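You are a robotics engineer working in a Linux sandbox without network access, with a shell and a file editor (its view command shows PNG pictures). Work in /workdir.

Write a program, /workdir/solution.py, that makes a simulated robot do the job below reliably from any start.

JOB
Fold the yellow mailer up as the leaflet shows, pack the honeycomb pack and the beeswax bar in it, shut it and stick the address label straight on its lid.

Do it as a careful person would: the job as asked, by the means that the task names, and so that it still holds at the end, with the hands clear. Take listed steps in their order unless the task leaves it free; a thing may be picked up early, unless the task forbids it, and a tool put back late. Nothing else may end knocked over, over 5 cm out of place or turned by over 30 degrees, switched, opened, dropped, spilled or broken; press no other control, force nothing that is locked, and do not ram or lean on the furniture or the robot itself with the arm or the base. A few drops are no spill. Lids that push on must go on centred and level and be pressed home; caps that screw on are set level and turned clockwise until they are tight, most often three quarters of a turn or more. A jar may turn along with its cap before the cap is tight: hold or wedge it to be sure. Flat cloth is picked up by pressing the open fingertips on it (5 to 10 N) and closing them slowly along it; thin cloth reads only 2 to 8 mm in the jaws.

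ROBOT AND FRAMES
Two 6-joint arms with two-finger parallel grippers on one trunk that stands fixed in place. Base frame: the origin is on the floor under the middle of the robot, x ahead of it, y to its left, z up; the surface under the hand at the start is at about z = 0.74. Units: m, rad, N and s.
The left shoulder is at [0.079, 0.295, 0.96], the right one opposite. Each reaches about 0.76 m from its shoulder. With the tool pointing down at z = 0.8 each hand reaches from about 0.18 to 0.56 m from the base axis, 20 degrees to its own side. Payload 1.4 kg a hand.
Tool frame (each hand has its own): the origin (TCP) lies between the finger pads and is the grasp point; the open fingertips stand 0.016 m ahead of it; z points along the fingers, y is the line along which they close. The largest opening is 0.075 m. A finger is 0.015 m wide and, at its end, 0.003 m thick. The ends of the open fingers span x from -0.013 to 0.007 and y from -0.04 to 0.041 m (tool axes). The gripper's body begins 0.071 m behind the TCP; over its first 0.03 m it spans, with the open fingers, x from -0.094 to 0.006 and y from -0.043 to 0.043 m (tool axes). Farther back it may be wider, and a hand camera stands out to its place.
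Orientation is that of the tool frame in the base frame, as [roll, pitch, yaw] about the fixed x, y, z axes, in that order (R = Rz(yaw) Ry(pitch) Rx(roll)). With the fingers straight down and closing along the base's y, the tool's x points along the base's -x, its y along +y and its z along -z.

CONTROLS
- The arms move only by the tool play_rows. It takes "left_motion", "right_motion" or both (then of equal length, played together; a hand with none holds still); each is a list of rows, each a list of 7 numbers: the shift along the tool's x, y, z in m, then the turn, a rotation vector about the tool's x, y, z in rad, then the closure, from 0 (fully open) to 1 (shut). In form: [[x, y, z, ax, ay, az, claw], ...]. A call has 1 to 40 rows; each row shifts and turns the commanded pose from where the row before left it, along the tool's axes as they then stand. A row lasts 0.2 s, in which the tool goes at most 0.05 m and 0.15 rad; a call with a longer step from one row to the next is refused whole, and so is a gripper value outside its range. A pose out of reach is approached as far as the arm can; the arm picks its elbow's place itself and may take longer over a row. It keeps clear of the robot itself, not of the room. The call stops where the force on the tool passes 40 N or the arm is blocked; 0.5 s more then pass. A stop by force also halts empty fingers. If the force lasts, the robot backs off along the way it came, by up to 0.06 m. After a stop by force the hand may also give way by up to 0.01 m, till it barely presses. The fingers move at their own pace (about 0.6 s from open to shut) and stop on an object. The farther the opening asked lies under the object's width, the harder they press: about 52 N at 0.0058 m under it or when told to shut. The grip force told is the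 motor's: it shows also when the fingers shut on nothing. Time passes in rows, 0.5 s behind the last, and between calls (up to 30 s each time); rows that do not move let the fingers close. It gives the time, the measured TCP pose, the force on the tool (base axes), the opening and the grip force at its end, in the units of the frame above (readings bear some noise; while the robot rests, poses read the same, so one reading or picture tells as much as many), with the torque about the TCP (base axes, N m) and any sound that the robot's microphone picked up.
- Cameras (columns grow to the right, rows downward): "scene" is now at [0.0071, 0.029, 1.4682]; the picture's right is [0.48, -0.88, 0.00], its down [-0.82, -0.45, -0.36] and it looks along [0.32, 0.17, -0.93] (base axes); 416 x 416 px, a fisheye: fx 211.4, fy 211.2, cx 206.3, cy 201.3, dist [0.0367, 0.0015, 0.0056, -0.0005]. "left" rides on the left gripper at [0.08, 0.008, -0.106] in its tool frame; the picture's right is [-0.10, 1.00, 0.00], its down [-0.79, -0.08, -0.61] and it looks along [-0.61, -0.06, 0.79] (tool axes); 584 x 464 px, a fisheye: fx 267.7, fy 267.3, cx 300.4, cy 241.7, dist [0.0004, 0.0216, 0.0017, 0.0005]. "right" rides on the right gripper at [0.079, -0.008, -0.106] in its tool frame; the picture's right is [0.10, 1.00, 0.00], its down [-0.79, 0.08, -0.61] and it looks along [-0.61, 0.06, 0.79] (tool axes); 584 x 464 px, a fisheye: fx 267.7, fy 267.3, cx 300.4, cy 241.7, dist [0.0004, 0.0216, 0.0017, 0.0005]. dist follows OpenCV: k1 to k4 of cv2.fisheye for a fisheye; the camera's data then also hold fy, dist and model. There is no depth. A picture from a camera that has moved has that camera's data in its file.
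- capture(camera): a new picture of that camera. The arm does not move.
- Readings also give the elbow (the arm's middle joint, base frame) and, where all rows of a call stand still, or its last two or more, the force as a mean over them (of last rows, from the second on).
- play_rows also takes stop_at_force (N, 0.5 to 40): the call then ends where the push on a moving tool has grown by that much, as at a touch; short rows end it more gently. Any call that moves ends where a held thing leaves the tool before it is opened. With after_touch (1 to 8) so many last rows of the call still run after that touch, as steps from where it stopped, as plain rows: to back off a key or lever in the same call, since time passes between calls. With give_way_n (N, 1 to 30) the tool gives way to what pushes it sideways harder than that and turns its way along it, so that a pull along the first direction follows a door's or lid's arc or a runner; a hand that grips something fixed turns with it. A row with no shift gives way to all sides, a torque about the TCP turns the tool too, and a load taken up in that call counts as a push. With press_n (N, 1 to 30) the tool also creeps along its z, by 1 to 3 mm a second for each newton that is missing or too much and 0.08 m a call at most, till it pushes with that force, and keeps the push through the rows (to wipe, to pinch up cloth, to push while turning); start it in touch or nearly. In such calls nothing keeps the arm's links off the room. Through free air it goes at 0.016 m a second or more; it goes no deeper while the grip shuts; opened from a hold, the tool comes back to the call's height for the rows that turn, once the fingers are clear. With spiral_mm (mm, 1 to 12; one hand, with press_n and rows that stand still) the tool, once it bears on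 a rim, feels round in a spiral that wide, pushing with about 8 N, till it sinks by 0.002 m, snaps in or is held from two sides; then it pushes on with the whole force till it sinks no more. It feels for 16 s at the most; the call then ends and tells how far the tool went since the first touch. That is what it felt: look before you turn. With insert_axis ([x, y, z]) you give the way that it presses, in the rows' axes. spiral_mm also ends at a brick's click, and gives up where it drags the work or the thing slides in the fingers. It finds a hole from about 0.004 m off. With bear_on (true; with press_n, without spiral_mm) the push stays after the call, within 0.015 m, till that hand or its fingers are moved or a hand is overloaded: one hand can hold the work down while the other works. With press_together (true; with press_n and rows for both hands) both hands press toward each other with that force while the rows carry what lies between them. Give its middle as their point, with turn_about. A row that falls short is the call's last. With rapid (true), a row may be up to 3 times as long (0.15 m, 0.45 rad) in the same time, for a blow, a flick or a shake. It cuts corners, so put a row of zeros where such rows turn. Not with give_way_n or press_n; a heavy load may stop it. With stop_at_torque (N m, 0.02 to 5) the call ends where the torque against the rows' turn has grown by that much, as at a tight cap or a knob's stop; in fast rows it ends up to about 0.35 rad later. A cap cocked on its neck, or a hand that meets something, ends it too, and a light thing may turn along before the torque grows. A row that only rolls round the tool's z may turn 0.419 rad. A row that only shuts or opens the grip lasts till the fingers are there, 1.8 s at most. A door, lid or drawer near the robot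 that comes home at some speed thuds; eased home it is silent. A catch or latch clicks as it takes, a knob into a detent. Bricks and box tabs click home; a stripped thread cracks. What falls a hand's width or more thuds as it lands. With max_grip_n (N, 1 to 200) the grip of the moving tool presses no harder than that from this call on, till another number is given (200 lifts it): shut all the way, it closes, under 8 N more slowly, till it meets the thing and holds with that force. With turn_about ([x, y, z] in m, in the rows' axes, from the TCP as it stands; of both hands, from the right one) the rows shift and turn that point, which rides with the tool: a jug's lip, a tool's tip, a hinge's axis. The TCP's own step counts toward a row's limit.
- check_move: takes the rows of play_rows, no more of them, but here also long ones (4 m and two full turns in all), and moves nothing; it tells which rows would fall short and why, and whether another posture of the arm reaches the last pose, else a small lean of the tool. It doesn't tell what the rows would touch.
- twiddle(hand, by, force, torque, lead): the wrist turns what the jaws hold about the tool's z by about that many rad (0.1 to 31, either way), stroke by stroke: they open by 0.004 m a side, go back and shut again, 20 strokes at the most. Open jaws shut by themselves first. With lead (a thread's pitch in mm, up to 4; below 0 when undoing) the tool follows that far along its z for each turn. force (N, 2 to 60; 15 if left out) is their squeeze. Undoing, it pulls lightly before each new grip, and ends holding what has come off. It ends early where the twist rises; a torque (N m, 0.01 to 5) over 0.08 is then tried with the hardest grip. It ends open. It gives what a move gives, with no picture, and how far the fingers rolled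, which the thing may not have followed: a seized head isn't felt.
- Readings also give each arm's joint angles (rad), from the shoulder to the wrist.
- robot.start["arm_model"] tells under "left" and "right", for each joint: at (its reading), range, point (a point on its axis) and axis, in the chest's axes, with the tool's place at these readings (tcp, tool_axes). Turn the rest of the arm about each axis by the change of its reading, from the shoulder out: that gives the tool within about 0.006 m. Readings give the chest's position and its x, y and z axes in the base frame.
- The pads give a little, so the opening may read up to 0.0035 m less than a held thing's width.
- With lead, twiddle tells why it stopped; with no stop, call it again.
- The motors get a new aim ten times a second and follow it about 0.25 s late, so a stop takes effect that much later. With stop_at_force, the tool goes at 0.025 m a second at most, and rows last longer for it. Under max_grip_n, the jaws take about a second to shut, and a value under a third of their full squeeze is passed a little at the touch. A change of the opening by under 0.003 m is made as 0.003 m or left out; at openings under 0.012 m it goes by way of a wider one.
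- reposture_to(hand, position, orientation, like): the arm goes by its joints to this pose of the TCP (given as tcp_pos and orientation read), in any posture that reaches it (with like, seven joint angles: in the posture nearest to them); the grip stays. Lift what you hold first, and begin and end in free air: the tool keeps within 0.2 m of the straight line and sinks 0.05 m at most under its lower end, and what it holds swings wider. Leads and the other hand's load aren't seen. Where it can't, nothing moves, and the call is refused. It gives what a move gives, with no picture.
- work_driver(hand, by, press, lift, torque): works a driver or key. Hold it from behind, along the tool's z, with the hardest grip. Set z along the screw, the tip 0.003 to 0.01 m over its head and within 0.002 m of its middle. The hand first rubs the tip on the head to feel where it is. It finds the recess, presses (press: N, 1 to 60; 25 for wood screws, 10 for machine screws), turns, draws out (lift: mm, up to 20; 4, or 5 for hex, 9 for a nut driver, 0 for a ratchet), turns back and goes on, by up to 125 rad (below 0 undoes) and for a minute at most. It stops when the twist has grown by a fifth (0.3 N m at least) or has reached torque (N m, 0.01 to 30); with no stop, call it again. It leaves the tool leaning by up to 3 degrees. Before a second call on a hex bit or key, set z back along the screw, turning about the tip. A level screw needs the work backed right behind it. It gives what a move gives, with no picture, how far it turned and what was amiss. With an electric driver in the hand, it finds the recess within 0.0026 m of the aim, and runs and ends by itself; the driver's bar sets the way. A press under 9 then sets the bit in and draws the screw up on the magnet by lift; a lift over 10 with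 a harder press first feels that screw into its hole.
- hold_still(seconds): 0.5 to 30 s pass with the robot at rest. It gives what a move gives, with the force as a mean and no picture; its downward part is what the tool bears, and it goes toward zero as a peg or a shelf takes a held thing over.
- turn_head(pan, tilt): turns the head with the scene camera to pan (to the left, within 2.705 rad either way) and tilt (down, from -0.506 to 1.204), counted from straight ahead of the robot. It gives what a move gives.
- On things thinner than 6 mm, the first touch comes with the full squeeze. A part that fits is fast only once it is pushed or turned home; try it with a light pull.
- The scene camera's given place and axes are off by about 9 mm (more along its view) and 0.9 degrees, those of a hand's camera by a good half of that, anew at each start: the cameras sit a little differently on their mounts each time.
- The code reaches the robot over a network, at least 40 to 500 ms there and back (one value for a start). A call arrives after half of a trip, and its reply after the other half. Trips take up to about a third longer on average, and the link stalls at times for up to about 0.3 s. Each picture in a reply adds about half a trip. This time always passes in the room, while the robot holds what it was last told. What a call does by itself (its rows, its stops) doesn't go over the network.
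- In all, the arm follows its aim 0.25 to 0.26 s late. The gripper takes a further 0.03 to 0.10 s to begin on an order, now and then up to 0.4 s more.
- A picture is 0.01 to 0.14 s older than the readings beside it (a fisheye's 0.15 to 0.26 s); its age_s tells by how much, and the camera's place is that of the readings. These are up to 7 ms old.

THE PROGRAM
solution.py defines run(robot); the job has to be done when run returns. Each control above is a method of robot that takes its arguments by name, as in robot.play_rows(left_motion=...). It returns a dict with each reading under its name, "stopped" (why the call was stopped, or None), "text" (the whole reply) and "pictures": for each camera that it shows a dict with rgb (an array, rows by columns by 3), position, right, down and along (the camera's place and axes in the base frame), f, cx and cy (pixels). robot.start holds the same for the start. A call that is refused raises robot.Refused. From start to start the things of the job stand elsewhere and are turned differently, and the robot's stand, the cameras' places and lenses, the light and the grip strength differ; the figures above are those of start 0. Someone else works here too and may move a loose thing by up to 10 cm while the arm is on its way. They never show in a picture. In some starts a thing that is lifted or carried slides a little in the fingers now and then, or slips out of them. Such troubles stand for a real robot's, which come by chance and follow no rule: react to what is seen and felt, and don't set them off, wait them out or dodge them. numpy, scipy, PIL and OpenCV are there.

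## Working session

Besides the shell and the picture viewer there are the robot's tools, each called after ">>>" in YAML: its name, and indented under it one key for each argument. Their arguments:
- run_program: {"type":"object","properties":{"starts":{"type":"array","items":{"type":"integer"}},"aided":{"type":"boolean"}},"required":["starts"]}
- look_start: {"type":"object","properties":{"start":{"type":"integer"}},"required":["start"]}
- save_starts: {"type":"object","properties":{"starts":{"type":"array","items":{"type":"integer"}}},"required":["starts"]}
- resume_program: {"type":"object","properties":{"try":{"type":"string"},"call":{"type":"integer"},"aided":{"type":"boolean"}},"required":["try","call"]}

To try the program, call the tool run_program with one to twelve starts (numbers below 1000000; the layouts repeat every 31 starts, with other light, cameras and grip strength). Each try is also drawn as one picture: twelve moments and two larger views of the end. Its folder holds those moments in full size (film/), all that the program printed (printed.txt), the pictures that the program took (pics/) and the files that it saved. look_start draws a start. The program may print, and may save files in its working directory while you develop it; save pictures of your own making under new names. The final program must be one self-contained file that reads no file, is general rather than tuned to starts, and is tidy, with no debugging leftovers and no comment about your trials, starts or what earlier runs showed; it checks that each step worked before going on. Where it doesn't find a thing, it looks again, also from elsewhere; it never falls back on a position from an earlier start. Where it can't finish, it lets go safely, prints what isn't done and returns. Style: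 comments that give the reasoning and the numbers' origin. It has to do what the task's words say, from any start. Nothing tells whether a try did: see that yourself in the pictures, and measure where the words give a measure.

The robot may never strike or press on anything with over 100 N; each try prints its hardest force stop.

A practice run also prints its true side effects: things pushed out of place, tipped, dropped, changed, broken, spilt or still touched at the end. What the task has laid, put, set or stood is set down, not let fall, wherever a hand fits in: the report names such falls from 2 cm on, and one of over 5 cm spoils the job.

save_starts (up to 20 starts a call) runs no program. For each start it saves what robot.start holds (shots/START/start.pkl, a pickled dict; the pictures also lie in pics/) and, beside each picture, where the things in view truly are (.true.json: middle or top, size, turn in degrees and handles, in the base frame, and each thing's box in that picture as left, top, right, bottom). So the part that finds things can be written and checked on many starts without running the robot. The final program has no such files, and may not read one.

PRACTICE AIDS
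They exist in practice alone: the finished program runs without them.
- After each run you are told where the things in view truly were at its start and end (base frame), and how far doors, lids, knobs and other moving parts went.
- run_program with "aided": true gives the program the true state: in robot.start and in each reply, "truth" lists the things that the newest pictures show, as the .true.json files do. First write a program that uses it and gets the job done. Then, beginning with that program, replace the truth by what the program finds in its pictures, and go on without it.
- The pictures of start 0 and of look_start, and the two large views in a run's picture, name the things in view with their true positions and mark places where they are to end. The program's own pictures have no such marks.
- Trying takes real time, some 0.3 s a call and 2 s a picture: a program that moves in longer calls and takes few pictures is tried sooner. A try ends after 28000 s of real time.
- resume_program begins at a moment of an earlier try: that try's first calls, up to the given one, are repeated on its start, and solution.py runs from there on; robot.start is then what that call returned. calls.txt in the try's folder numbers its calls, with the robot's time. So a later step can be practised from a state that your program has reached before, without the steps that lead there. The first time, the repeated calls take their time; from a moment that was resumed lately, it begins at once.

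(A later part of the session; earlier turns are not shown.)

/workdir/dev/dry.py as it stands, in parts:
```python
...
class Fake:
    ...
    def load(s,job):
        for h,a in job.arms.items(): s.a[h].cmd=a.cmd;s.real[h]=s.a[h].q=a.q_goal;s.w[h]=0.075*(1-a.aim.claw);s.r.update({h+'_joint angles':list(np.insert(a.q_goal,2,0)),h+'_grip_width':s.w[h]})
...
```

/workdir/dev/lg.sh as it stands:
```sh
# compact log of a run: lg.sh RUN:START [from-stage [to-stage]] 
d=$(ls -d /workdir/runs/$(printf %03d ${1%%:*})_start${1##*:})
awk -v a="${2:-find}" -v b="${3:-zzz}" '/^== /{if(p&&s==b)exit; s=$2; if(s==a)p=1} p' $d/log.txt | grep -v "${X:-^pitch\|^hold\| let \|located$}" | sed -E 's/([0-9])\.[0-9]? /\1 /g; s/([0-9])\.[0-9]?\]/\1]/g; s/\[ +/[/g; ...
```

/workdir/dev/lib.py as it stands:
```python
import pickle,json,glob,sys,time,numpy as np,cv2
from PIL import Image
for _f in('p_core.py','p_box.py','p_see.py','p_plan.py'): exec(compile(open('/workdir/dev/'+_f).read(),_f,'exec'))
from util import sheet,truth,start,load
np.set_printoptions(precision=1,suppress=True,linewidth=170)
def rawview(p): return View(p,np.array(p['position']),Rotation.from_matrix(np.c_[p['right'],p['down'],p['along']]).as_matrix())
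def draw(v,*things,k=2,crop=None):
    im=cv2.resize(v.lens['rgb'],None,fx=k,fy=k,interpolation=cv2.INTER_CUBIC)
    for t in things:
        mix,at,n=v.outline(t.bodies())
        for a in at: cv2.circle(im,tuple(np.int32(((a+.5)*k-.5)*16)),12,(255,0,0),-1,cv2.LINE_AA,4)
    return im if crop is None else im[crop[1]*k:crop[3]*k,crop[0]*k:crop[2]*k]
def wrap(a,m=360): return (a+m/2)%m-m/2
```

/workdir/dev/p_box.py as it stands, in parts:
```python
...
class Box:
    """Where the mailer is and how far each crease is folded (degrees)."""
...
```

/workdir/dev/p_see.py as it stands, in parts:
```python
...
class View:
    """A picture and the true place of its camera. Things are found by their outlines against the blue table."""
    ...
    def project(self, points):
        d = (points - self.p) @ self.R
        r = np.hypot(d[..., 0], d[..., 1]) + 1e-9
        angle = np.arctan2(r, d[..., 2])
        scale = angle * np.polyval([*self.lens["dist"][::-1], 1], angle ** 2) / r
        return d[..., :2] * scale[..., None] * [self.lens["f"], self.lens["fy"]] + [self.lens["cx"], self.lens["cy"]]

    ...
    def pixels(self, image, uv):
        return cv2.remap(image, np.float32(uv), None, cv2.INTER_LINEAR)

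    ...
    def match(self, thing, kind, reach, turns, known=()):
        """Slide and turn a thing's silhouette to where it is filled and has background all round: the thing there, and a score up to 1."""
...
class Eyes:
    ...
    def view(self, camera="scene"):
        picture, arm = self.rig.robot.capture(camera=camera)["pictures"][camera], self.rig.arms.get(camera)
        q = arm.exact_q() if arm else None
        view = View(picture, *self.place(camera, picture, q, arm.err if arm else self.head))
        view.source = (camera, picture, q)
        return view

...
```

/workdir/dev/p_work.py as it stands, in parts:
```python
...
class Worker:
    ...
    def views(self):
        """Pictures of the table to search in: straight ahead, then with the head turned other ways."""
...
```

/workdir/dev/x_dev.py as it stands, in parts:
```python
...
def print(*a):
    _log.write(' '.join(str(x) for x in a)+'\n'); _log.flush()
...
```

```bash
cd /workdir/dev; W=230 ./lg.sh 64:42 tuck close | head -60
```

```text
== tuck 880 395 1295
305 touch r:[95 6 57] lag[-0 1 5] F[1 -1 5] w0 g42 M(-4,-3,0)
306 press r:[98 4 52] lag[2 -0 -2] F[1 -0 20] w0 g42 M(-4,-3,0)
309 pinched l:[-46 58 204] lag[-1 -0 -0] F[-0 -3 -0] w2 g57 M(-4,-3,0) lid=-2 tuck=2
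310 tuck 78 l:[-45 27 182] lag[-0 -1 1] F[-4 -0 3] w2 g57 M(-3,-3,0) tilt1 tuck=80
 look (417,70,-90) err(3.8,3.8,-0.6) found0.91 moved(-4,-4,1) Rt90/82
317 done M(-4,-4,1) tuck=44
== close 925 413 1359
320 touch r:[96 8 56] lag[0 3 4] F[1 -0 4] w0 g41 M(-4,-4,0)
321 press r:[100 5 51] lag[4 0 -1] F[1 1 18] w0 g42 M(-4,-4,0)
close (-5, 25)
324 lead (26, 85) 0 felt 86 l:[-5 -26 149] lag[-0 2 0] F[1 3 4] M(-4,-4,0) back=91 lid=23 tuck=90
325 lead (27, 92) -1 felt 90 l:[-5 -27 145] lag[-0 1 1] F[-1 -1 5] M(-4,-4,0) tuck=93
326 lead (28, 99) -1 felt 96 l:[-6 -27 139] lag[-1 0 1] F[0 0 4] M(-4,-4,0) lid=26 tuck=101
327 lead (29, 105) -1 felt 101 l:[-6 -26 135] lag[-1 -0 1] F[-1 -2 5] M(-4,-4,0) tuck=105
328 lead (30, 110) -0 felt 107 l:[-7 -26 130] lag[-2 -1 0] F[-1 -2 4] M(-4,-3,0) lid=29 tuck=111
 MOVED pack [0.4081, 0.0954, 0.756] 180 -> [0.3271, 0.0937, 0.756] -175 0
 MOVED bar [0.4187, 0.0255, 0.753] -0 -> [0.3447, 0.0238, 0.753] 4 0
332 soft l:[-5 -26 71] lag[0 1 -0] F[-0 -0 2] w0 g42 M(-4,-82,5) lid=21 tuck=62
337 lead (49.199999999999996, 68) 0 felt 75 l:[-1 -55 122] lag[3 7 4] F[-0 1 3] M(-4,-84,7) lid=27
338 lead (50, 80) -4 felt 87 l:[-0 -51 113] lag[4 12 4] F[-0 1 4] M(-4,-85,7) lid=28
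339 lead (51, 92) -9 felt 99 l:[-0 -47 106] lag[4 16 5] F[-0 0 2] M(-4,-93,7) tilt9 lid=20
 MOVED pack [0.3211, 0.0936, 0.759] -174 -> [0.2541, 0.095, 0.72] -177 37
 MOVED bar [0.3407, 0.0238, 0.758] 6 -> [0.2547, 0.025, 0.716] 2 37
 look (274,72,-76) err(-1.0,-34.8,-12.8) found0.24 moved(-5,-147,15) lid46/10 tuck56/74 Rt90/82
 look (274,72,-76) err(-1.5,-34.2,-12.5) found0.24 moved(-5,-147,15) lid46/10 tuck56/74 Rt90/82
 look (274,72,-76) err(1.5,-36.8,-12.6) found0.27 moved(-5,-147,15) lid46/10 tuck56/74 Rt90/82
 look (274,72,-76) err(9.7,-1.8,-12.9) found0.28 moved(-5,-147,15) lid46/10 tuck56/74 Rt90/82
FAILED Unfinished('the mailer was not found')
```

```bash
cd /workdir/dev; W=200 ./lg.sh 64:23 lr lr | head -75
```

```text
== lr 515 219 745
160 touch r:[20 -2 1] lag[0 -2 7] F[-2 3 10]
161 press r:[21 -2 -0] lag[1 -2 -0] F[1 -2 20]
 look (405,-20,-90) err(-0.4,-0.2,0.1) found0.74 moved(0,0,-0)
164 touch l:[-228 -8 -1] lag[-2 -1 2] F[-0 -2 8]
165 pushed l:[-213 -7 -0] lag[3 -0 0] F[-8 -1 3] w30 g4 r:[17 -2 0] lag[-2 -2 -0] F[9 -1 21]
166 cracked l:[-198 -7 47] lag[-3 -0 -5] F[-5 -0 -0] w30 g2 Lo=7 Lt=21 Li=15
 look (405,-20,-91) err(-0.0,-0.3,0.6) found0.90 moved(0,0,-0)
174 pinched l:[-95 91 37] lag[-1 -1 -0] F[-2 -5 0] w2 g50 M(-3,-1,-1)
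175 up l:[-95 55 47] lag[-1 -2 -3] F[0 2 3] w2 g50 M(-4,-1,-1) back=44
178 pinched r:[94 55 52] lag[-0 -1 1] F[1 -4 0] w2 g50 M(-3,-1,-1)
182 up r:[94 19 34] lag[-0 -3 -1] F[-1 -1 7] w2 g50 M(-3,-1,-1) back=89
183 bear r:[92 18 32] lag[-1 -4 -2] F[2 -4 13] w2 g50 M(-3,-1,-0)
 look (404,-17,-90) err(-0.3,-1.2,-0.1) found0.72 moved(-3,-1,-0)
186 touch l:[-230 -16 0] lag[-1 -2 2] F[-8 -8 16] M(-0,2,0)
187 under l:[-217 -16 1] lag[-5 -2 -3] F[-1 0 2] M(-0,2,0)
188 (178, 47) l:[-180 -15 45] lag[-2 -1 -1] F[-0 0 -2] r:[96 21 32] lag[-1 -4 -2] F[1 -2 9] w2 g50 M(2,2,0) Lt=6 Li=1
189 (79, 73) l:[-82 -16 71] lag[-3 -2 -1] F[-1 -1 1] r:[96 21 32] lag[-1 -4 -2] F[1 -2 10] w2 g50 M(2,2,0)
190 (73, 15) l:[-75 -16 14] lag[-2 -2 -0] F[0 -0 2] r:[96 21 32] lag[-1 -4 -2] F[1 -1 9] w2 g50 M(2,2,0)
191 shut l:[-93 -15 10] lag[1 -1 0] F[5 0 4] w2 g50 M(2,2,0)
 states [5 -129 245 339 245 68]
 look (403,-18,-91) err(-0.6,-0.9,0.2) found0.92 moved(1,0,-0)
RETRY None {'back': 46, 'left outer': 0, 'left top': 0, 'left inner': 0}
200 touch r:[19 -1 1] lag[-0 -1 7] F[-4 4 9] back=44
201 press r:[19 -2 -0] lag[-0 -2 -0] F[-1 1 22]
 look (403,-19,-90) err(-2.5,-1.0,-0.2) found0.72 moved(1,1,0)
204 touch l:[-230 -8 -1] lag[-4 -1 3] F[0 2 11] M(2,1,0) Lt=4 Li=-1
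205 pushed l:[-211 -7 0] lag[5 -0 0] F[-6 3 1] w30 g2 r:[16 -2 -0] lag[-4 -3 -0] F[3 1 21] M(2,1,0)
206 cracked l:[-196 -7 47] lag[-1 -0 -6] F[-4 0 -0] w30 g2 M(3,1,0) Lo=9 Lt=21 Li=13
 look (403,-18,-91) err(0.3,-1.3,0.5) found0.92 moved(2,1,-0)
214 pinched r:[94 55 53] lag[-0 -1 2] F[1 -4 0] w2 g50
215 up r:[94 19 34] lag[-0 -3 -1] F[-2 1 2] w2 g50 M(-2,1,-1) back=87
216 bear r:[93 17 32] lag[-1 -5 -2] F[2 -1 9] w2 g49 M(-2,1,-1)
 look (403,-16,-91) err(0.3,-1.0,0.1) found0.78 moved(-2,1,-1)
219 touch l:[-232 -15 0] lag[-3 -1 2] F[-8 -7 16]
220 under l:[-217 -16 2] lag[-5 -2 -2] F[-3 -0 1]
221 (178, 47) l:[-192 -14 38] lag[-14 -0 -8] F[-6 0 1] r:[99 19 32] lag[3 -4 -3] F[2 -0 9] w2 g50 M(6,2,-0) Lt=29 Li=16 Rbe=92
222 (79, 73) l:[-82 -14 72] lag[-4 -0 -0] F[-2 -1 2] r:[99 19 32] lag[3 -4 -3] F[3 0 8] w2 g49 M(6,2,-0) Lo=55 Lt=86 Li=12
stopped: stopped in row 11 (left hand): the force on the tool passed its limit at 52 N (the readings are from after the stop); the commanded pose is now the measured one []
 >> stopped in row 3 (left hand): the held thing left the tool; the commanded pose is now the measured one
stopped: stopped in row 3 (left hand): the held thing left the tool; the commanded pose is now the measured one []
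 states [5 51 435 339 247 71]
 look (399,-26,-89) err(-0.8,-0.6,0.4) found0.92 moved(10,-3,3) Li66/53
RETRY a hand has met something in its way {'back': 46, 'left outer': 52, 'left top': 42, 'left inner': 66}
239 pinched r:[94 55 52] lag[0 -0 1] F[0 -2 2] w2 g50 back=44 Lfe=92 Lo=48 Lt=42 Li=53 Rbe=90
240 up r:[94 20 33] lag[-0 -2 -1] F[-0 0 7] w2 g50 M(-2,1,-1) back=87
241 bear r:[92 18 31] lag[-1 -4 -3] F[4 -3 11] w2 g50 M(-2,1,-1)
 look (400,-23,-89) err(-0.5,-1.0,-0.1) found0.74 moved(-2,1,-1) Li66/53
243 (79, 73) l:[-85 -9 71] lag[-6 4 -1] F[-12 -3 11] r:[103 21 32] lag[6 -3 -3] F[4 0 7] w2 g50 M(11,4,-1) Lo=45 Lt=49 Li=57 Rbe=93
244 (73, 15) l:[-84 -7 20] lag[-18 5 5] F[-4 -2 15] w28 g5 r:[117 23 33] lag[21 -0 -1] F[8 3 8] w3 g50 M(32,6,-0) tilt1 back=89 Lbe=93 Lo=36 Lt=84 Li=100 Rbe=98
stopped: stopped in row 6 (left hand): the force on the tool passed its limit at 42 N (the readings are from after the stop); the commanded pose is now the measured one []
 states [5 -37 337 250 162 -10]
 look (397,-34,-88) err(-0.6,-0.3,0.3) found0.88 moved(11,-2,2) front90/79 Lt42/66 Li66/114
RETRY a hand has met something in its way {'back': 46, 'left outer': 52, 'left top': 42, 'left inner': 66}
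257 pinched r:[94 56 51] lag[-0 -0 0] F[1 -4 0] w2 g50 M(-2,0,-0) front=79 back=44 Lfe=96 Lbe=89 Lo=47 Lt=66 Li=114 Rbe=89
258 up r:[94 20 34] lag[-0 -2 -1] F[0 1 5] w2 g50 M(-3,2,-2) tilt1 back=88 Lbe=96
259 bear r:[92 18 32] lag[-1 -4 -3] F[2 -1 9] w2 g50 M(-3,2,-1)
 look (398,-31,-89) err(-0.4,-0.6,-0.3) found0.67 moved(-3,2,-1) front90/79 Lt42/66 Li66/114
261 (79, 73) l:[-88 -10 66] lag[-9 3 -6] F[-9 -4 7] w50 g2 r:[104 22 32] lag[7 -3 -3] F[6 1 7] w2 g50 M(13,3,-1) Lfe=93 Lbe=99 Lo=32 Lt=93 Li=88 Rbe=92
262 (73, 15) l:[-62 -10 17] lag[2 2 2] F[1 0 2] r:[105 22 31] lag[8 -2 -3] F[3 -0 8] w2 g50 M(16,-1,2) Lbe=94 Lo=16 Lt=76 Li=96 Rbe=95
263 shut l:[-81 -9 11] lag[4 2 1] F[4 2 1] w2 g50 M(12,-0,2) Lfe=91 Lbe=91 Lo=14 Lt=73 Li=98
 states [5 -1 381 330 247 73]
 look (395,-36,-88) err(-1.9,0.5,-0.5) found0.87 moved(6,-3,1) front90/79 Lo52/18 Lt42/54
RETRY None {'back': 46, 'left outer': 52, 'left top': 42, 'left inner': 66}
FAILED Unfinished('the card springs back')
```

```bash
cd /workdir/dev; cat t_roll.py | head -30; cat > t_roll2.py <<'EOF'
import glob,re,sys
for d in sorted(glob.glob(f'../runs/06[{sys.argv[1]}]_start*')):
    st={};tag='';row=''
    for l in open(d+'/log.txt'):
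        if l.startswith('=='): tag=l.split()[1]
        for k,v in re.findall(r' ([LR][oti])=(-?\d+)',l): st[k]=v
        if tag not in('lr','rr'): continue
        S=tag[0].upper(); s=-1 if S=='L' else 1
        m=re.match(r'\d+ (touch|under|cracked|\(178, 47\)|\(79, 73\)) '+tag[0]+r':\[(.*?)\] lag\[(.*?)\] F\[(.*?)\]',l)
        if not m: continue
        p,lag,F=[[float(x) for x in g.split()] for g in m.groups()[1:]]
        M=re.search(r'M\((-?\d+)',l); x=s*(p[0]-(int(M[1]) if M else 0)); a='/'.join(st.get(S+c,'0') for c in 'oti')
        if m[1]=='cracked': row=f'cr {a:9}'
        elif m[1]=='touch': t=f' Ft{F[2]:3.0f}'
        elif m[1]=='under': row+=t+f' | x{x:.0f} z{p[2]:.0f} lag{s*lag[0]:3.0f} F{s*F[0]:3.0f} {a:8}'
        elif m[1][1]=='1': row+=f' | x{x:.0f} z{p[2]:.0f} F{s*F[0]:3.0f} {a:9}'
        else: print(d[9:11],f'{d[17:]:4}',S,row,'|',a); row=''
EOF
python3 t_roll2.py 34
```

```text
import glob,re,sys
for f in sorted(glob.glob('/workdir/runs/06[%s]*/log.txt'%sys.argv[1])):
    st={};stage='';out={}
    for l in open(f):
        if l.startswith('=='): stage=l.split()[1]
        for k,v in re.findall(r' (\w+)=(-?\d+)',l): st[k]=int(v)
        if stage in('lr','rr'):
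            S=stage[0].upper();o=out.setdefault(stage,[])
            if '>> heard' in l: o.append('*'*l.count('click'))
            m=re.match(r'\d+ (shut|wiped|\(73, 15\)|\(79, 73\)|done)',l)
            if m:
                M=re.search(r'M\((.*?)\)',l);p=re.search(r':\[(.*?)\] lag\[(.*?)\] F\[(.*?)\]',l)
                if m[1]=='(79, 73)': o.append(f"b{st['back']} f{st['front']} {st[S+'o']}/{st[S+'t']}/{st[S+'i']}")
                elif m[1]=='done': o.append(f"={st[S+'t']}")
                else: o.append(f"{m[1][0] if m[1][0]!='(' else 'c'}{st[S+'t']}/{st[S+'i']} z{float(p[1].split()[2]):.0f}"+(f" F{float(p[3].split()[2]):.0f} M{M[1] if M else ''}" if m[1]=='shut' else ''))
    for k,o in out.items(): print(f.split('/')[3].replace('_start','/')[1:],k,' '.join(o)[:170])
63 15   L cr 0/30/19   Ft 13 | x215 z-1 lag  3 F  3 0/10/4   | x182 z44 F  2 4/41/18   | 90/40/13
63 15   R cr 4/26/16   Ft 11 | x218 z1 lag  6 F 11 0/6/0    | x190 z45 F  2 0/40/18   | 90/38/10
63 17   L cr 6/25/15   Ft 17 | x218 z1 lag  6 F  5 0/4/-2   | x189 z45 F  4 0/43/15   | 66/71/12
63 17   R cr 2/30/16   Ft 14 | x218 z4 lag  5 F  2 0/9/1    | x189 z44 F  4 0/42/16   | 77/62/13
63 18   L cr 2/33/18   Ft 15 | x215 z1 lag  3 F  7 0/9/4    | x180 z46 F  4 9/37/18   | 90/39/11
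63 18   R cr 3/31/18   Ft 11 | x218 z4 lag  6 F  4 0/7/2    | x192 z43 F  4 0/37/18   | 74/62/14
63 20   L cr 4/29/16   Ft  7 | x216 z2 lag  4 F  5 0/8/0    | x189 z44 F  4 0/42/15   | 65/75/12
63 20   R cr 4/29/15   Ft  9 | x217 z0 lag  5 F  4 0/6/0    | x195 z38 F  6 0/34/16   | 77/59/11
63 24   L cr 2/28/17   Ft 12 | x214 z2 lag  2 F  6 0/8/2    | x185 z45 F  4 2/43/16   | 83/54/13
63 24   R cr 0/35/18   Ft 12 | x215 z2 lag  3 F  4 0/11/2   | x180 z47 F  4 5/44/17   | 90/44/12
63 26   L cr 7/24/15   Ft 10 | x218 z1 lag  6 F  6 0/5/-1   | x194 z44 F  3 0/38/15   | 63/76/12
63 26   R cr 3/27/17   Ft  8 | x215 z-1 lag  3 F 11 0/7/2    | x185 z42 F  4 0/43/17   | 90/43/10
63 28   L cr 0/32/17   Ft  9 | x216 z2 lag  3 F  3 0/10/2   | x185 z45 F  4 3/42/16   | 90/36/9
63 28   R cr 0/35/19   Ft  9 | x215 z4 lag  3 F  3 0/11/3   | x180 z48 F  3 7/41/17   | 90/39/12
63 29   L cr 5/26/16   Ft 18 | x217 z-0 lag  4 F  6 0/5/0    | x191 z44 F  4 0/39/17   | 76/58/14
63 29   R cr 3/34/18   Ft 15 | x216 z3 lag  4 F  5 0/13/5   | x182 z45 F  2 5/41/18   | 90/41/12
63 4    L cr 3/29/15   Ft 14 | x216 z1 lag  4 F  5 0/8/0    | x188 z42 F  3 6/34/14   | 90/38/7
63 4    R cr 4/27/16   Ft 14 | x218 z1 lag  6 F  7 0/8/0    | x190 z44 F  4 0/42/16   | 77/60/12
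63 6    L cr 3/32/17   Ft 15 | x217 z2 lag  5 F  4 0/8/2    | x188 z46 F  3 6/37/15   | 90/34/10
63 6    R cr 4/34/16   Ft 13 | x216 z1 lag  4 F  3 0/11/2   | x180 z48 F  4 4/46/15   | 90/40/9
64 101  L cr 4/26/15   Ft 12 | x215 z0 lag  3 F  6 0/7/0    | x191 z41 F  6 0/39/16   | 67/74/12
64 101  R cr 4/29/16   Ft 17 | x217 z-0 lag  5 F  9 0/6/1    | x200 z36 F  7 0/29/16   | 76/60/12
64 146  L cr 5/29/16   Ft 10 | x216 z4 lag  4 F  4 0/8/0    | x188 z46 F  4 0/44/14   | 69/70/12
64 146  R cr 4/29/16   Ft 13 | x216 z2 lag  4 F  4 0/9/1    | x190 z40 F  4 0/39/16   | 79/56/12
64 15   L cr 0/29/23   Ft 11 | x214 z2 lag  2 F  2 0/9/6    | x182 z46 F  2 6/35/23   | 90/32/16
64 15   R cr 0/32/18   Ft 12 | x215 z2 lag  3 F  3 0/10/2   | x183 z46 F  3 4/41/17   | 88/44/11
64 17   L cr 1/32/18   Ft  6 | x214 z3 lag  2 F  5 1/10/3   | x182 z48 F  3 8/36/17   | 81/46/14
64 17   R cr 3/27/16   Ft 15 | x218 z2 lag  5 F  6 0/7/1    | x193 z42 F  4 0/37/17   | 78/57/13
64 21   L cr 3/33/17   Ft 14 | x217 z2 lag  5 F  6 0/8/2    | x183 z48 F  2 7/40/15   | 90/38/9
64 21   R cr 0/29/21   Ft 15 | x215 z1 lag  1 F  4 0/9/4    | x184 z44 F  3 6/36/18   | 90/38/14
64 213  L cr 3/31/17   Ft 13 | x217 z0 lag  5 F  4 0/8/2    | x186 z46 F  5 2/43/16   | 81/52/12
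64 213  R cr 11/31/17  Ft 11 | x215 z-1 lag  3 F  3 0/13/5   | x181 z44 F  2 4/42/17   | 90/42/13
64 23   L cr 7/21/15   Ft 16 | x218 z1 lag  6 F  1 0/4/-1   | x183 z46 F  1 0/6/1     | 0/6/1
64 23   L cr 9/21/13   Ft 17 | x217 z2 lag  5 F  3 0/5/-0   | x198 z39 F  6 0/29/16   | 55/86/12
64 23   L  | 45/49/57
64 23   L  | 32/93/88
64 312  L cr 6/26/15   Ft 10 | x219 z1 lag  7 F  6 0/7/-1   | x193 z45 F  3 5/36/12   | 65/75/10
64 312  R cr 4/30/15   Ft 10 | x218 z2 lag  6 F  4 0/7/0    | x186 z45 F  3 0/44/15   | 73/66/12
64 40   L cr 2/32/18   Ft  8 | x214 z0 lag  3 F  9 0/10/2   | x181 z46 F  3 9/38/15   | 89/41/11
64 40   L  | 89/78/101
64 40   R cr 2/32/17   Ft 13 | x216 z3 lag  4 F  4 0/10/2   | x183 z46 F  4 4/44/16   | 81/56/13
64 419  L cr 2/30/19   Ft  8 | x213 z2 lag  1 F  3 0/8/3    | x184 z46 F  5 3/39/18   | 90/35/11
64 419  R cr 2/14/0    Ft 14 | x218 z0 lag  6 F  7 -0/8/0   | x182 z46 F  3 4/46/14   | 90/41/9
64 42   L cr 0/29/20   Ft 15 | x215 z2 lag  5 F  7 0/6/4    | x185 z45 F  3 3/39/19   | 85/45/15
64 42   R cr 4/28/16   Ft 12 | x216 z2 lag  4 F  6 0/7/0    | x190 z46 F  4 0/41/15   | 69/71/12
64 44   L cr 3/30/16   Ft 12 | x216 z3 lag  3 F  3 0/9/1    | x186 z45 F  1 6/38/13   | 79/57/12
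64 44   R cr 0/32/18   Ft  7 | x216 z4 lag  4 F  4 0/10/2   | x183 z48 F  4 4/42/17   | 82/51/13
```

```bash
cd /workdir/dev; for r in 63 64; do for d in ../runs/0${r}_start*; do s=${d##*start}; echo "$r:$s $(./lg.sh $r:$s rr tuck | grep "look" | tail -n +3 | sed -E 's/.*err\(([^,]*),([^,]*),[^)]*\).*/\1,\2/' | awk 'NR==1||NR==4||NR==7' | tr '\n' ' ') | $(./lg.sh $r:$s tuck close | grep -E "(press|more) r" | sed -E 's/^[0-9]+ //; s/press r://; s/ w0 g[0-9]+//; s/ lag\[([^ ]*) [^]]*\]/ lx\1/' | cut -c1-48| tr '\n' ';')"; done; done | grep ";"
```

```text
63:17 0.6,-1.0 1.7,-0.1 1.9,-0.2  | [99 1 56] lx3 F[0 0 19] M(-2,0,1);[99 2 55] lx3 F[1 1 19] M(-2,-1,1);
63:18 0.3,-0.9 0.7,-0.0 1.0,0.1  | [100 3 55] lx4 F[-0 1 19];[99 2 55] lx3 F[-0 1 18] Ri=95;
63:20 -0.3,-0.1 0.8,1.9 1.1,1.8  | [97 2 53] lx1 F[1 0 20] M(-1,-1,0);[97 0 53] lx1 F[3 0 22] M(0,-2,0) Ri=96;
63:24 -0.9,0.6 0.5,1.9 0.3,2.3  | [96 2 53] lx-0 F[0 1 19] Rt=94 Ri=86;[96 3 53] lx-0 F[1 0 20];
63:26 -0.4,-0.0 1.2,2.1 1.2,2.0  | [95 3 52] lx-0 F[1 -0 21] Rt=94 Ri=86;[96 2 52] lx0 F[1 -0 22] M(0,-2,-0);
63:28 -1.4,-0.1 0.5,1.0 1.1,1.2  | [98 4 54] lx2 F[-1 0 18];[96 3 55] lx0 F[-0 0 18] Rt=88 Ri=91;
63:29 -1.1,1.3 1.4,0.9 1.2,0.7  | [95 0 54] lx-0 F[1 0 20] Rt=94 Ri=86;[96 -1 53] lx0 F[0 -0 21];
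63:4 -0.1,0.5 3.7,0.8 3.6,0.6  | [99 4 53] lx3 F[0 0 20] M(-2,-1,-0);[98 2 54] lx2 F[1 -0 19] M(-1,-1,-0);
63:6 -0.6,0.3 1.9,0.3 2.2,0.7  | [95 -0 54] lx-0 F[1 0 20];[95 0 54] lx-0 F[1 0 19];
64:146 -0.3,0.2 0.6,0.7 0.7,0.6  | [99 -1 53] lx3 F[2 -0 23];[99 -0 54] lx3 F[1 -0 21];
64:15 -1.0,0.4 3.3,2.7 3.3,2.8  | [97 3 52] lx1 F[1 -0 21] M(-4,-2,0);[97 2 53] lx1 F[3 -0 22] M(-2,-2,-0);
64:17 1.2,-1.0 2.9,0.1 1.6,0.4  | [97 2 54] lx1 F[1 1 20] M(-2,-0,0);[97 1 55] lx1 F[2 -1 19] M(-2,-1,0);
64:21 1.6,-0.8 1.4,-0.0 0.8,-0.5  | [96 3 54] lx0 F[0 0 22] Rt=85 Ri=95;[99 2 53] lx3 F[2 0 23];
64:213 -0.1,0.7 1.7,1.5 1.6,1.3  | [94 1 47] lx-1 F[-3 0 17] M(1,-1,1) Rt=95 Ri=86;[96 -0 50] lx0 F[3 -0 23] M(-1,-2,1);
64:312 -0.5,0.4 1.9,2.7 0.6,2.3  | [98 1 55] lx2 F[0 1 19] M(-0,-3,-0);[98 1 54] lx2 F[-0 1 18] M(0,-3,0);
64:419 -0.9,1.3 1.6,2.3 1.7,2.2  | [97 1 54] lx1 F[1 0 20] M(0,-2,-0) Rt=87 Ri=93;[97 2 53] lx1 F[1 0 20] M(0,-2,-1);
64:42 -0.0,0.6 3.9,3.0 4.6,2.5  | [98 4 52] lx2 F[1 -0 20] M(-4,-3,0);[100 5 51] lx4 F[1 1 18] M(-4,-4,0);
64:44 0.1,0.7 1.6,1.5 2.4,1.6  | [98 5 55] lx2 F[0 -0 18] M(-0,-2,0);[97 5 55] lx1 F[-0 0 19] M(-0,-2,0);
```

```bash
cd /workdir/dev; W=170 ./lg.sh 64:40 lr lr | tail -n +14 | grep -v "^ look\|states" | head -30; echo; W=150 ./lg.sh 64:40 pack pack | grep -v "^ look\|tight\|AGAIN\|MOVED" | tail -n +7 | head -12;  echo; W=150 ./lg.sh 64:101 pack pack | grep -v "^ look\|tight\|AGAIN\|MOVED" | head -12
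```

```text
183 up r:[97 18 31] lag[2 -4 -3] F[-0 -0 6] w2 g58 back=88
184 bear r:[95 18 30] lag[0 -4 -5] F[3 -3 13] w2 g58 Rbe=92
187 touch l:[-227 -14 -0] lag[2 -0 1] F[-2 -4 8] w0 g45 M(-1,1,0)
188 under l:[-214 -14 0] lag[-2 -0 -2] F[-9 -0 5] w0 g44 M(-1,2,1)
189 (178, 47) l:[-180 -10 45] lag[-2 4 -1] F[-2 1 -2] w0 g44 r:[94 19 30] lag[0 -4 -5] F[1 -1 11] w2 g58 M(-0,2,1) Lo=9 Lt=38 Li=15
190 (79, 73) l:[-74 -11 78] lag[4 2 5] F[-3 -2 3] r:[94 19 30] lag[0 -4 -5] F[1 -0 9] w2 g58 M(-0,2,1) Lo=89 Lt=41 Li=11
191 (73, 15) l:[-71 -8 18] lag[1 5 3] F[-0 -1 1] w27 g2 r:[95 19 29] lag[1 -4 -5] F[1 -0 10] w2 g58 M(1,1,1) Lt=98 Li=57
192 shut l:[-93 -8 15] lag[1 5 5] F[-2 -4 11] w8 g40 M(1,2,1) Lt=74 Li=107
stopped: stopped in row 8 (left hand): the force on the tool passed its limit at 42 N (the readings are from after the stop); the commanded pose is now the measured one [
206 pinched r:[96 21 34] lag[1 -1 -0] F[0 -1 1] w2 g58 back=83 Lt=78 Li=101 Rbe=90
207 up r:[96 20 33] lag[1 -2 -1] F[0 -1 7] w2 g58
208 bear r:[94 19 32] lag[-0 -3 -2] F[1 -0 10] w2 g58 M(-1,2,1) Rbe=92
210 (79, 73) l:[-79 -16 72] lag[-0 -2 -0] F[-1 -0 1] r:[95 18 32] lag[-0 -3 -2] F[1 -0 9] w2 g58
211 (73, 15) l:[-72 -14 15] lag[0 -0 0] F[-2 -3 2] r:[95 18 32] lag[-0 -3 -2] F[1 -0 9] w2 g58
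212 shut l:[-93 -13 12] lag[0 0 2] F[1 -0 9] w8 g58 M(2,0,1)
 >> heard: click, click
214 wiped l:[-94 -6 4] lag[-0 7 0] F[0 -4 7] w9 g4 M(1,1,0) Lt=82 Li=99
221 done front=88 back=86

274 carrying l:[-202 148 18] lag[2 -0 -3] F[-0 -0 -2] w30 g23 M(-2,-2,1)
275 carrying l:[41 2 77] lag[-0 -1 -3] F[-3 -2 0] w30 g23 M(-2,-3,1)
277 down l:[41 3 9] lag[-0 -0 -0] F[-0 -1 1] w30 g22 M(-2,-3,1)
282 touch l:[-259 -1 26] lag[0 -0 3] F[0 -0 8] w0 g44 M(-4,-1,1)
283 press l:[-258 -1 26] lag[1 -0 -0] F[1 -2 7] w0 g44 M(-4,-1,1)
284 nudged l:[-223 35 49] lag[1 0 -2] F[-0 -0 -2] w0 g44 M(-4,-1,1)
 spot scene pack (438,286,69) score0.88 found1.00 err(3.9,-3.9,-1.5)
287 touch l:[-225 40 26] lag[2 -0 3] F[-1 -3 7] w0 g45 M(-4,-1,1)
288 press l:[-226 40 26] lag[1 -0 -0] F[-1 -3 6] w0 g44 M(-4,-1,1)
289 nudged l:[-178 28 50] lag[1 0 -1] F[-0 1 -1] w0 g44 M(-4,-1,1)
 spot scene pack (424,238,71) score0.84 found0.95 err(3.1,-5.0,0.4)
293 touch l:[-179 26 24] lag[0 0 5] F[-0 -2 14] w0 g45 M(-4,-2,1)

== pack 873 394 1266
304 pinched l:[-93 -20 35] lag[0 -0 1] F[-0 -0 1] w8 g56
305 carried l:[-95 -19 34] lag[-1 0 0] F[-1 -2 0] w8 g57 M(-2,2,0)
310 touch l:[-405 -101 18] lag[-1 0 2] F[-0 0 7] w0 g43
311 press l:[-405 -101 18] lag[-1 0 -0] F[-0 0 3] w0 g43
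312 more l:[-404 -101 18] lag[-1 0 -0] F[-0 -0 6] w0 g43
313 nudged l:[-512 -102 42] lag[1 -0 -2] F[-0 0 -3] w0 g43 M(-2,-0,1)
 spot scene bar (295,580,3) score0.60 found1.00 err(-1.1,-0.6,1.0)
316 touch l:[-509 -100 20] lag[-0 -0 4] F[0 0 7] w0 g43 M(-2,-0,1)
317 press l:[-509 -99 20] lag[-0 0 -0] F[-0 0 4] w0 g42 M(-2,-0,1)
318 nudged l:[-467 -75 43] lag[-1 -0 -1] F[-1 0 -2] w0 g43 M(-2,-0,1)
 spot scene bar (316,540,4) score0.60 found0.94 err(-0.1,-0.6,2.9)
```

```bash
cd /workdir/dev; W=170 ./lg.sh 64:15 bring bring | grep -v "^ look" | head -22; W=170 ./lg.sh 64:15 front front | grep -v "^ look" | head -14;  W=170 ./lg.sh 64:15 label label | head -24
```

```text
== bring 84 44 104
grip (0, 1) (0, -1)
 spot left pack (373,274,108) score0.91 found0.66 err(1.0,1.2,-0.2)
26 taken l:[-36 -242 7] lag[1 -0 0] F[0 -0 0] w56 g24
27 carrying l:[-37 -242 19] lag[-0 -0 -2] F[-0 0 -2] w56 g23
28 carrying l:[-48 -253 22] lag[-0 0 0] F[5 -1 -0] w56 g24
30 down l:[-48 -253 8] lag[-0 0 1] F[0 -0 0] w56 g24
grip (0, 1) (0, -1)
 spot left bar (489,270,68) score0.85 found0.69 err(1.7,1.8,-0.7)
35 taken l:[-137 -186 8] lag[0 -0 1] F[0 -0 1] w29 g22
36 carrying l:[-137 -186 19] lag[0 -0 -2] F[-1 -0 -1] w29 g22
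 >> stopped in row 12 (left hand): the held thing left the tool; the commanded pose is now the measured one
stopped: stopped in row 12 (left hand): the held thing left the tool; the commanded pose is now the measured one []
41 carrying l:[-165 -304 21] lag[0 -0 -0] F[-2 0 0]
AGAIN the bar has slipped out of the fingers
 spot scene bar (472,346,128) score0.59 found1.00 err(3.3,0.6,-1.3)
grip (0, 1) (0, -1)
 MOVED bar [0.4686, 0.3451, 0.75] -50 -> [0.4791, 0.418, 0.75] -49 0
 spot left bar (480,418,310) score0.82 found0.53 err(0.9,0.4,-1.0)
AGAIN the bar is not where it was
 spot scene bar (483,418,306) score0.60 found1.00 err(3.8,-0.3,-4.1)
 spot scene bar (483,418,487) score0.60 found1.00 err(3.8,-0.4,-3.2)
== front 350 158 404
107 touch l:[-14 -82 -0] lag[0 -1 5] F[-4 -4 11] w0 g41
108 press l:[-19 -85 -4] lag[-4 -4 -2] F[-1 -0 23] w0 g40
111 pinched r:[95 94 40] lag[0 1 2] F[-1 5 2] w2 g58 Rbe=90
112 tipped l:[-20 -86 -4] lag[-5 -5 -2] F[-1 -1 22] w0 g41 r:[94 32 129] lag[-0 2 -0] F[-1 4 -1] w2 g58 M(1,-18,0) tilt39 front=39 back=3 Lo=2 Ro=2
122 touch r:[56 27 1] lag[-3 5 6] F[2 -3 8] w0 g44 M(-4,4,0) front=18 back=0 Lo=0
123 press r:[59 20 -3] lag[-0 -1 -2] F[-3 4 10] w0 g44 M(-4,4,0)
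124 more r:[61 18 -6] lag[1 -3 -5] F[-3 3 21] w0 g44 M(-4,4,0)
stopped: stopped in row 2 (right hand): the force on the tool passed its limit at 40 N (the readings are from after the stop); the commanded pose is now the measured one 
 states [5 -124 -58 0 -2]
RETRY a hand has met something in its way {'front': 20}
138 touch r:[56 25 1] lag[-3 3 6] F[2 -2 9] M(-4,4,-0) Ro=0
139 press r:[61 19 -3] lag[1 -2 -3] F[-3 2 12] M(-4,4,0)
140 more r:[62 18 -5] lag[2 -3 -4] F[-7 4 17] M(-4,4,0)
== label 1317 536 1716
 look (388,66,-49) err(1.5,0.3,0.2) found0.84 moved(-1,-0,-0)
 spot scene feeder (379,-429,75) score0.66 found1.00 err(4.4,2.1,0.2)
 spot scene label (334,-418,76) score0.90 found1.00 err(1.0,2.4,1.2)
peel 1 55
 spot right label (335,-422,255) score0.91 found0.97 err(1.7,-1.4,0.6)
428 shut r:[317 -369 90] lag[2 1 0] F[1 1 -0] M(-2,-1,-0)
429 peeled r:[309 -375 165] lag[2 0 -0] F[0 1 -2] M(-2,-1,-1)
 held [0 61 9 -3] found0.47 [404 56 855] ([0.4024, 0.0485, 0.856], -49.3, 45)
432 laid r:[19 -22 70] lag[-1 0 -1] F[0 0 2] M(-2,-0,-1)
435 touch l:[21 21 58] lag[0 -0 5] F[-2 0 6] w0 g44 lid=90
436 press l:[16 21 55] lag[-5 -0 -2] F[1 0 12] w0 g44
438 back r:[21 -58 71] lag[-0 0 -4] F[0 2 -2]
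442 touch l:[22 9 58] lag[1 1 5] F[0 0 2] w0 g45
443 press l:[17 7 55] lag[-3 -0 -1] F[0 0 10] w0 g44
446 touch l:[22 -4 57] lag[1 0 4] F[0 0 3] w0 g45
447 press l:[18 -4 54] lag[-2 0 -1] F[1 -0 10] w0 g44
450 touch l:[20 -16 57] lag[-0 0 4] F[-1 0 2] w0 g44
451 press l:[16 -18 54] lag[-4 -1 -0] F[1 0 9] w0 g45
454 touch l:[20 -28 57] lag[-0 -0 4] F[0 -0 0] w0 g44
455 press l:[15 -29 54] lag[-5 -1 -1] F[0 -0 9] w0 g44
458 touch l:[19 -36 56] lag[-1 0 3] F[0 0 1] w0 g44
459 press l:[16 -38 53] lag[-5 -1 -1] F[1 -0 9] w0 g45
462 touch l:[21 35 58] lag[0 2 5] F[0 -0 3] w0 g44
```

```bash
cd /workdir/dev; cat t_held.py; cat > t_in.py <<'EOF'
from lib import *
ims=[]
for s in (17,21,44,146,213,312):
    V=pickle.load(open(f'../runs/064_start{s}/views.pkl','rb'))
    v=[v for v in V if v['tag']=='pack'][-1]; view=View(v['lens'],v['p'],v['R']); b=Box(*v['true'])
    c=np.int32(view.project(b.p(0,0,0))); im=v['lens']['rgb'][c[1]-30:c[1]+26,c[0]-38:c[0]+34]
    ims.append(cv2.resize(im,None,fx=4,fy=4,interpolation=cv2.INTER_CUBIC))
    g=lambda p:view.pixels(np.float32(v['lens']['rgb']),view.project(np.array([[p]])))[0,0]
    print(s,'bar',g(b.p(42,4,22)),'floor',g(b.p(70,10,3)),g(b.p(10,10,3)),'pack',g(b.p(-30,4,30)))
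Image.fromarray(np.vstack([np.hstack(ims[:3]),np.hstack(ims[3:])])).save('v.png')
EOF
python3 t_in.py; grep -n "" ../runs/064_start15/calls.txt | sed -n '176,184p' | cut -c1-200
```

```text
from stubs import *
from util import load
import glob,cv2,re
from PIL import Image
S=loadsol();np.set_printoptions(precision=1,suppress=True)
def case(r,st):
    d=f'/workdir/runs/{int(r):03d}_start{st}';f=fake(S,st)
    raw=pickle.load(open(f'{d}/state_label.pkl','rb'));L=S.Loader(io.BytesIO(zlib.decompress(raw['data'])));L.robot=S.Spy(f);D=L.load();job=D['job']
    rec=pickle.load(open(d+'/rec.pkl','rb'))['rec'];log=open(d+'/log.txt').read().split('== label')[1]
    k=int(re.search(r'(\d+) laid',log)[1])-1
    pic=load(sorted(glob.glob(d+'/pics/*_left.png'))[-1])
    v=S.View(pic,*job.eyes.place('left',pic,rec[k]['q']['left'],job.arms['left'].err))
    p,R=job.arms['right'].true_chain(rec[k]['q']['right'])[:2];tip=p+R@S.TIP
    def sheet(x):
        normal = R[:, 1] * np.sign(R[2, 1])
        corners = S.block((-25, 25), (x[1] - 80, x[1]), (0, 0.2)) @ (S.rz(x[2]) @ S.rx(-x[3])).T + [x[0], 0, 0]
        return [tip + corners @ [S.cross(R[:, 2], normal), R[:, 2], normal] / 1000]
    return v,sheet,job
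CASES=[(63,s) for s in(4,17,18,24,29,6,20,26,28)]+[(62,s) for s in (0,2,5,12,13,14,30)]
if __name__=='__main__':
    ims=[]
    for c in CASES[:6]:
        v,sheet,job=case(*c);held=np.array([0,66,0,4.])
        x,H,fo=v.fit(lambda x:sheet(held+x),[4,5,8,8],'white',(25,15,8,4,2))
        mid=v.project(sheet(held)[0].mean(0)).astype(int)
        print(c,held+x,round(fo,2),np.sqrt(np.diag(np.linalg.inv(H))),'light',np.percentile(v.light[mid[1]-8:mid[1]+8,mid[0]-8:mid[0]+8],[50,90]))
        im=v.lens['rgb'].copy();im[v.signs['white']>0.5]=(255,255,255);im[v.signs['white']==0]=(0,200,0)
        im=cv2.resize(im,None,fx=4,fy=4,interpolation=cv2.INTER_NEAREST)
        for h,col in((held,(255,0,0)),(held+x,(0,0,255))):
            for a in v.outline(sheet(h))[1]: cv2.circle(im,tuple(np.int32(((a+.5)*4-.5)*16)),24,col,-1,cv2.LINE_AA,4)
        ims.append(im[mid[1]*4-200:mid[1]*4+200,mid[0]*4-200:mid[0]*4+200])
    Image.fromarray(np.vstack([np.hstack(ims[:3]),np.hstack(ims[3:])])).save('/workdir/v.png')
17 bar [205.7 154.1  68.8] floor [102.3  81.   56.3] [132.2 105.7  62.9] pack [199.2 178.3 145.6]
21 bar [227.7 180.5  87.2] floor [106.5  93.3  68.2] [138.2 117.9  73.8] pack [214.3 207.4 182.5]
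44 bar [177.1 136.3  63. ] floor [111.3  93.3  63.8] [117.8  98.3  64.5] pack [194.7 179.5 153.4]
146 bar [221.2 174.1  79. ] floor [144. 121.  76.] [133.1 113.7  71. ] pack [232.7 200.8 148. ]
213 bar [200.8 149.3  63.2] floor [108.6  85.1  59. ] [130.8 101.7  59. ] pack [203.8 179.3 151.1]
312 bar [185.8 142.8  67.2] floor [112.6  94.6  66.1] [100.9  85.8  59.6] pack [192.9 172.7 146.1]
176:176 398.9 s play_rows
177:177 399.2 s capture
178:178 411.3 s play_rows
179:179 411.6 s capture
180:180 414.2 s play_rows
181:181 415.4 s play_rows
182:182 417.7 s play_rows
183:183 419.4 s play_rows
184:184 419.7 s capture
```

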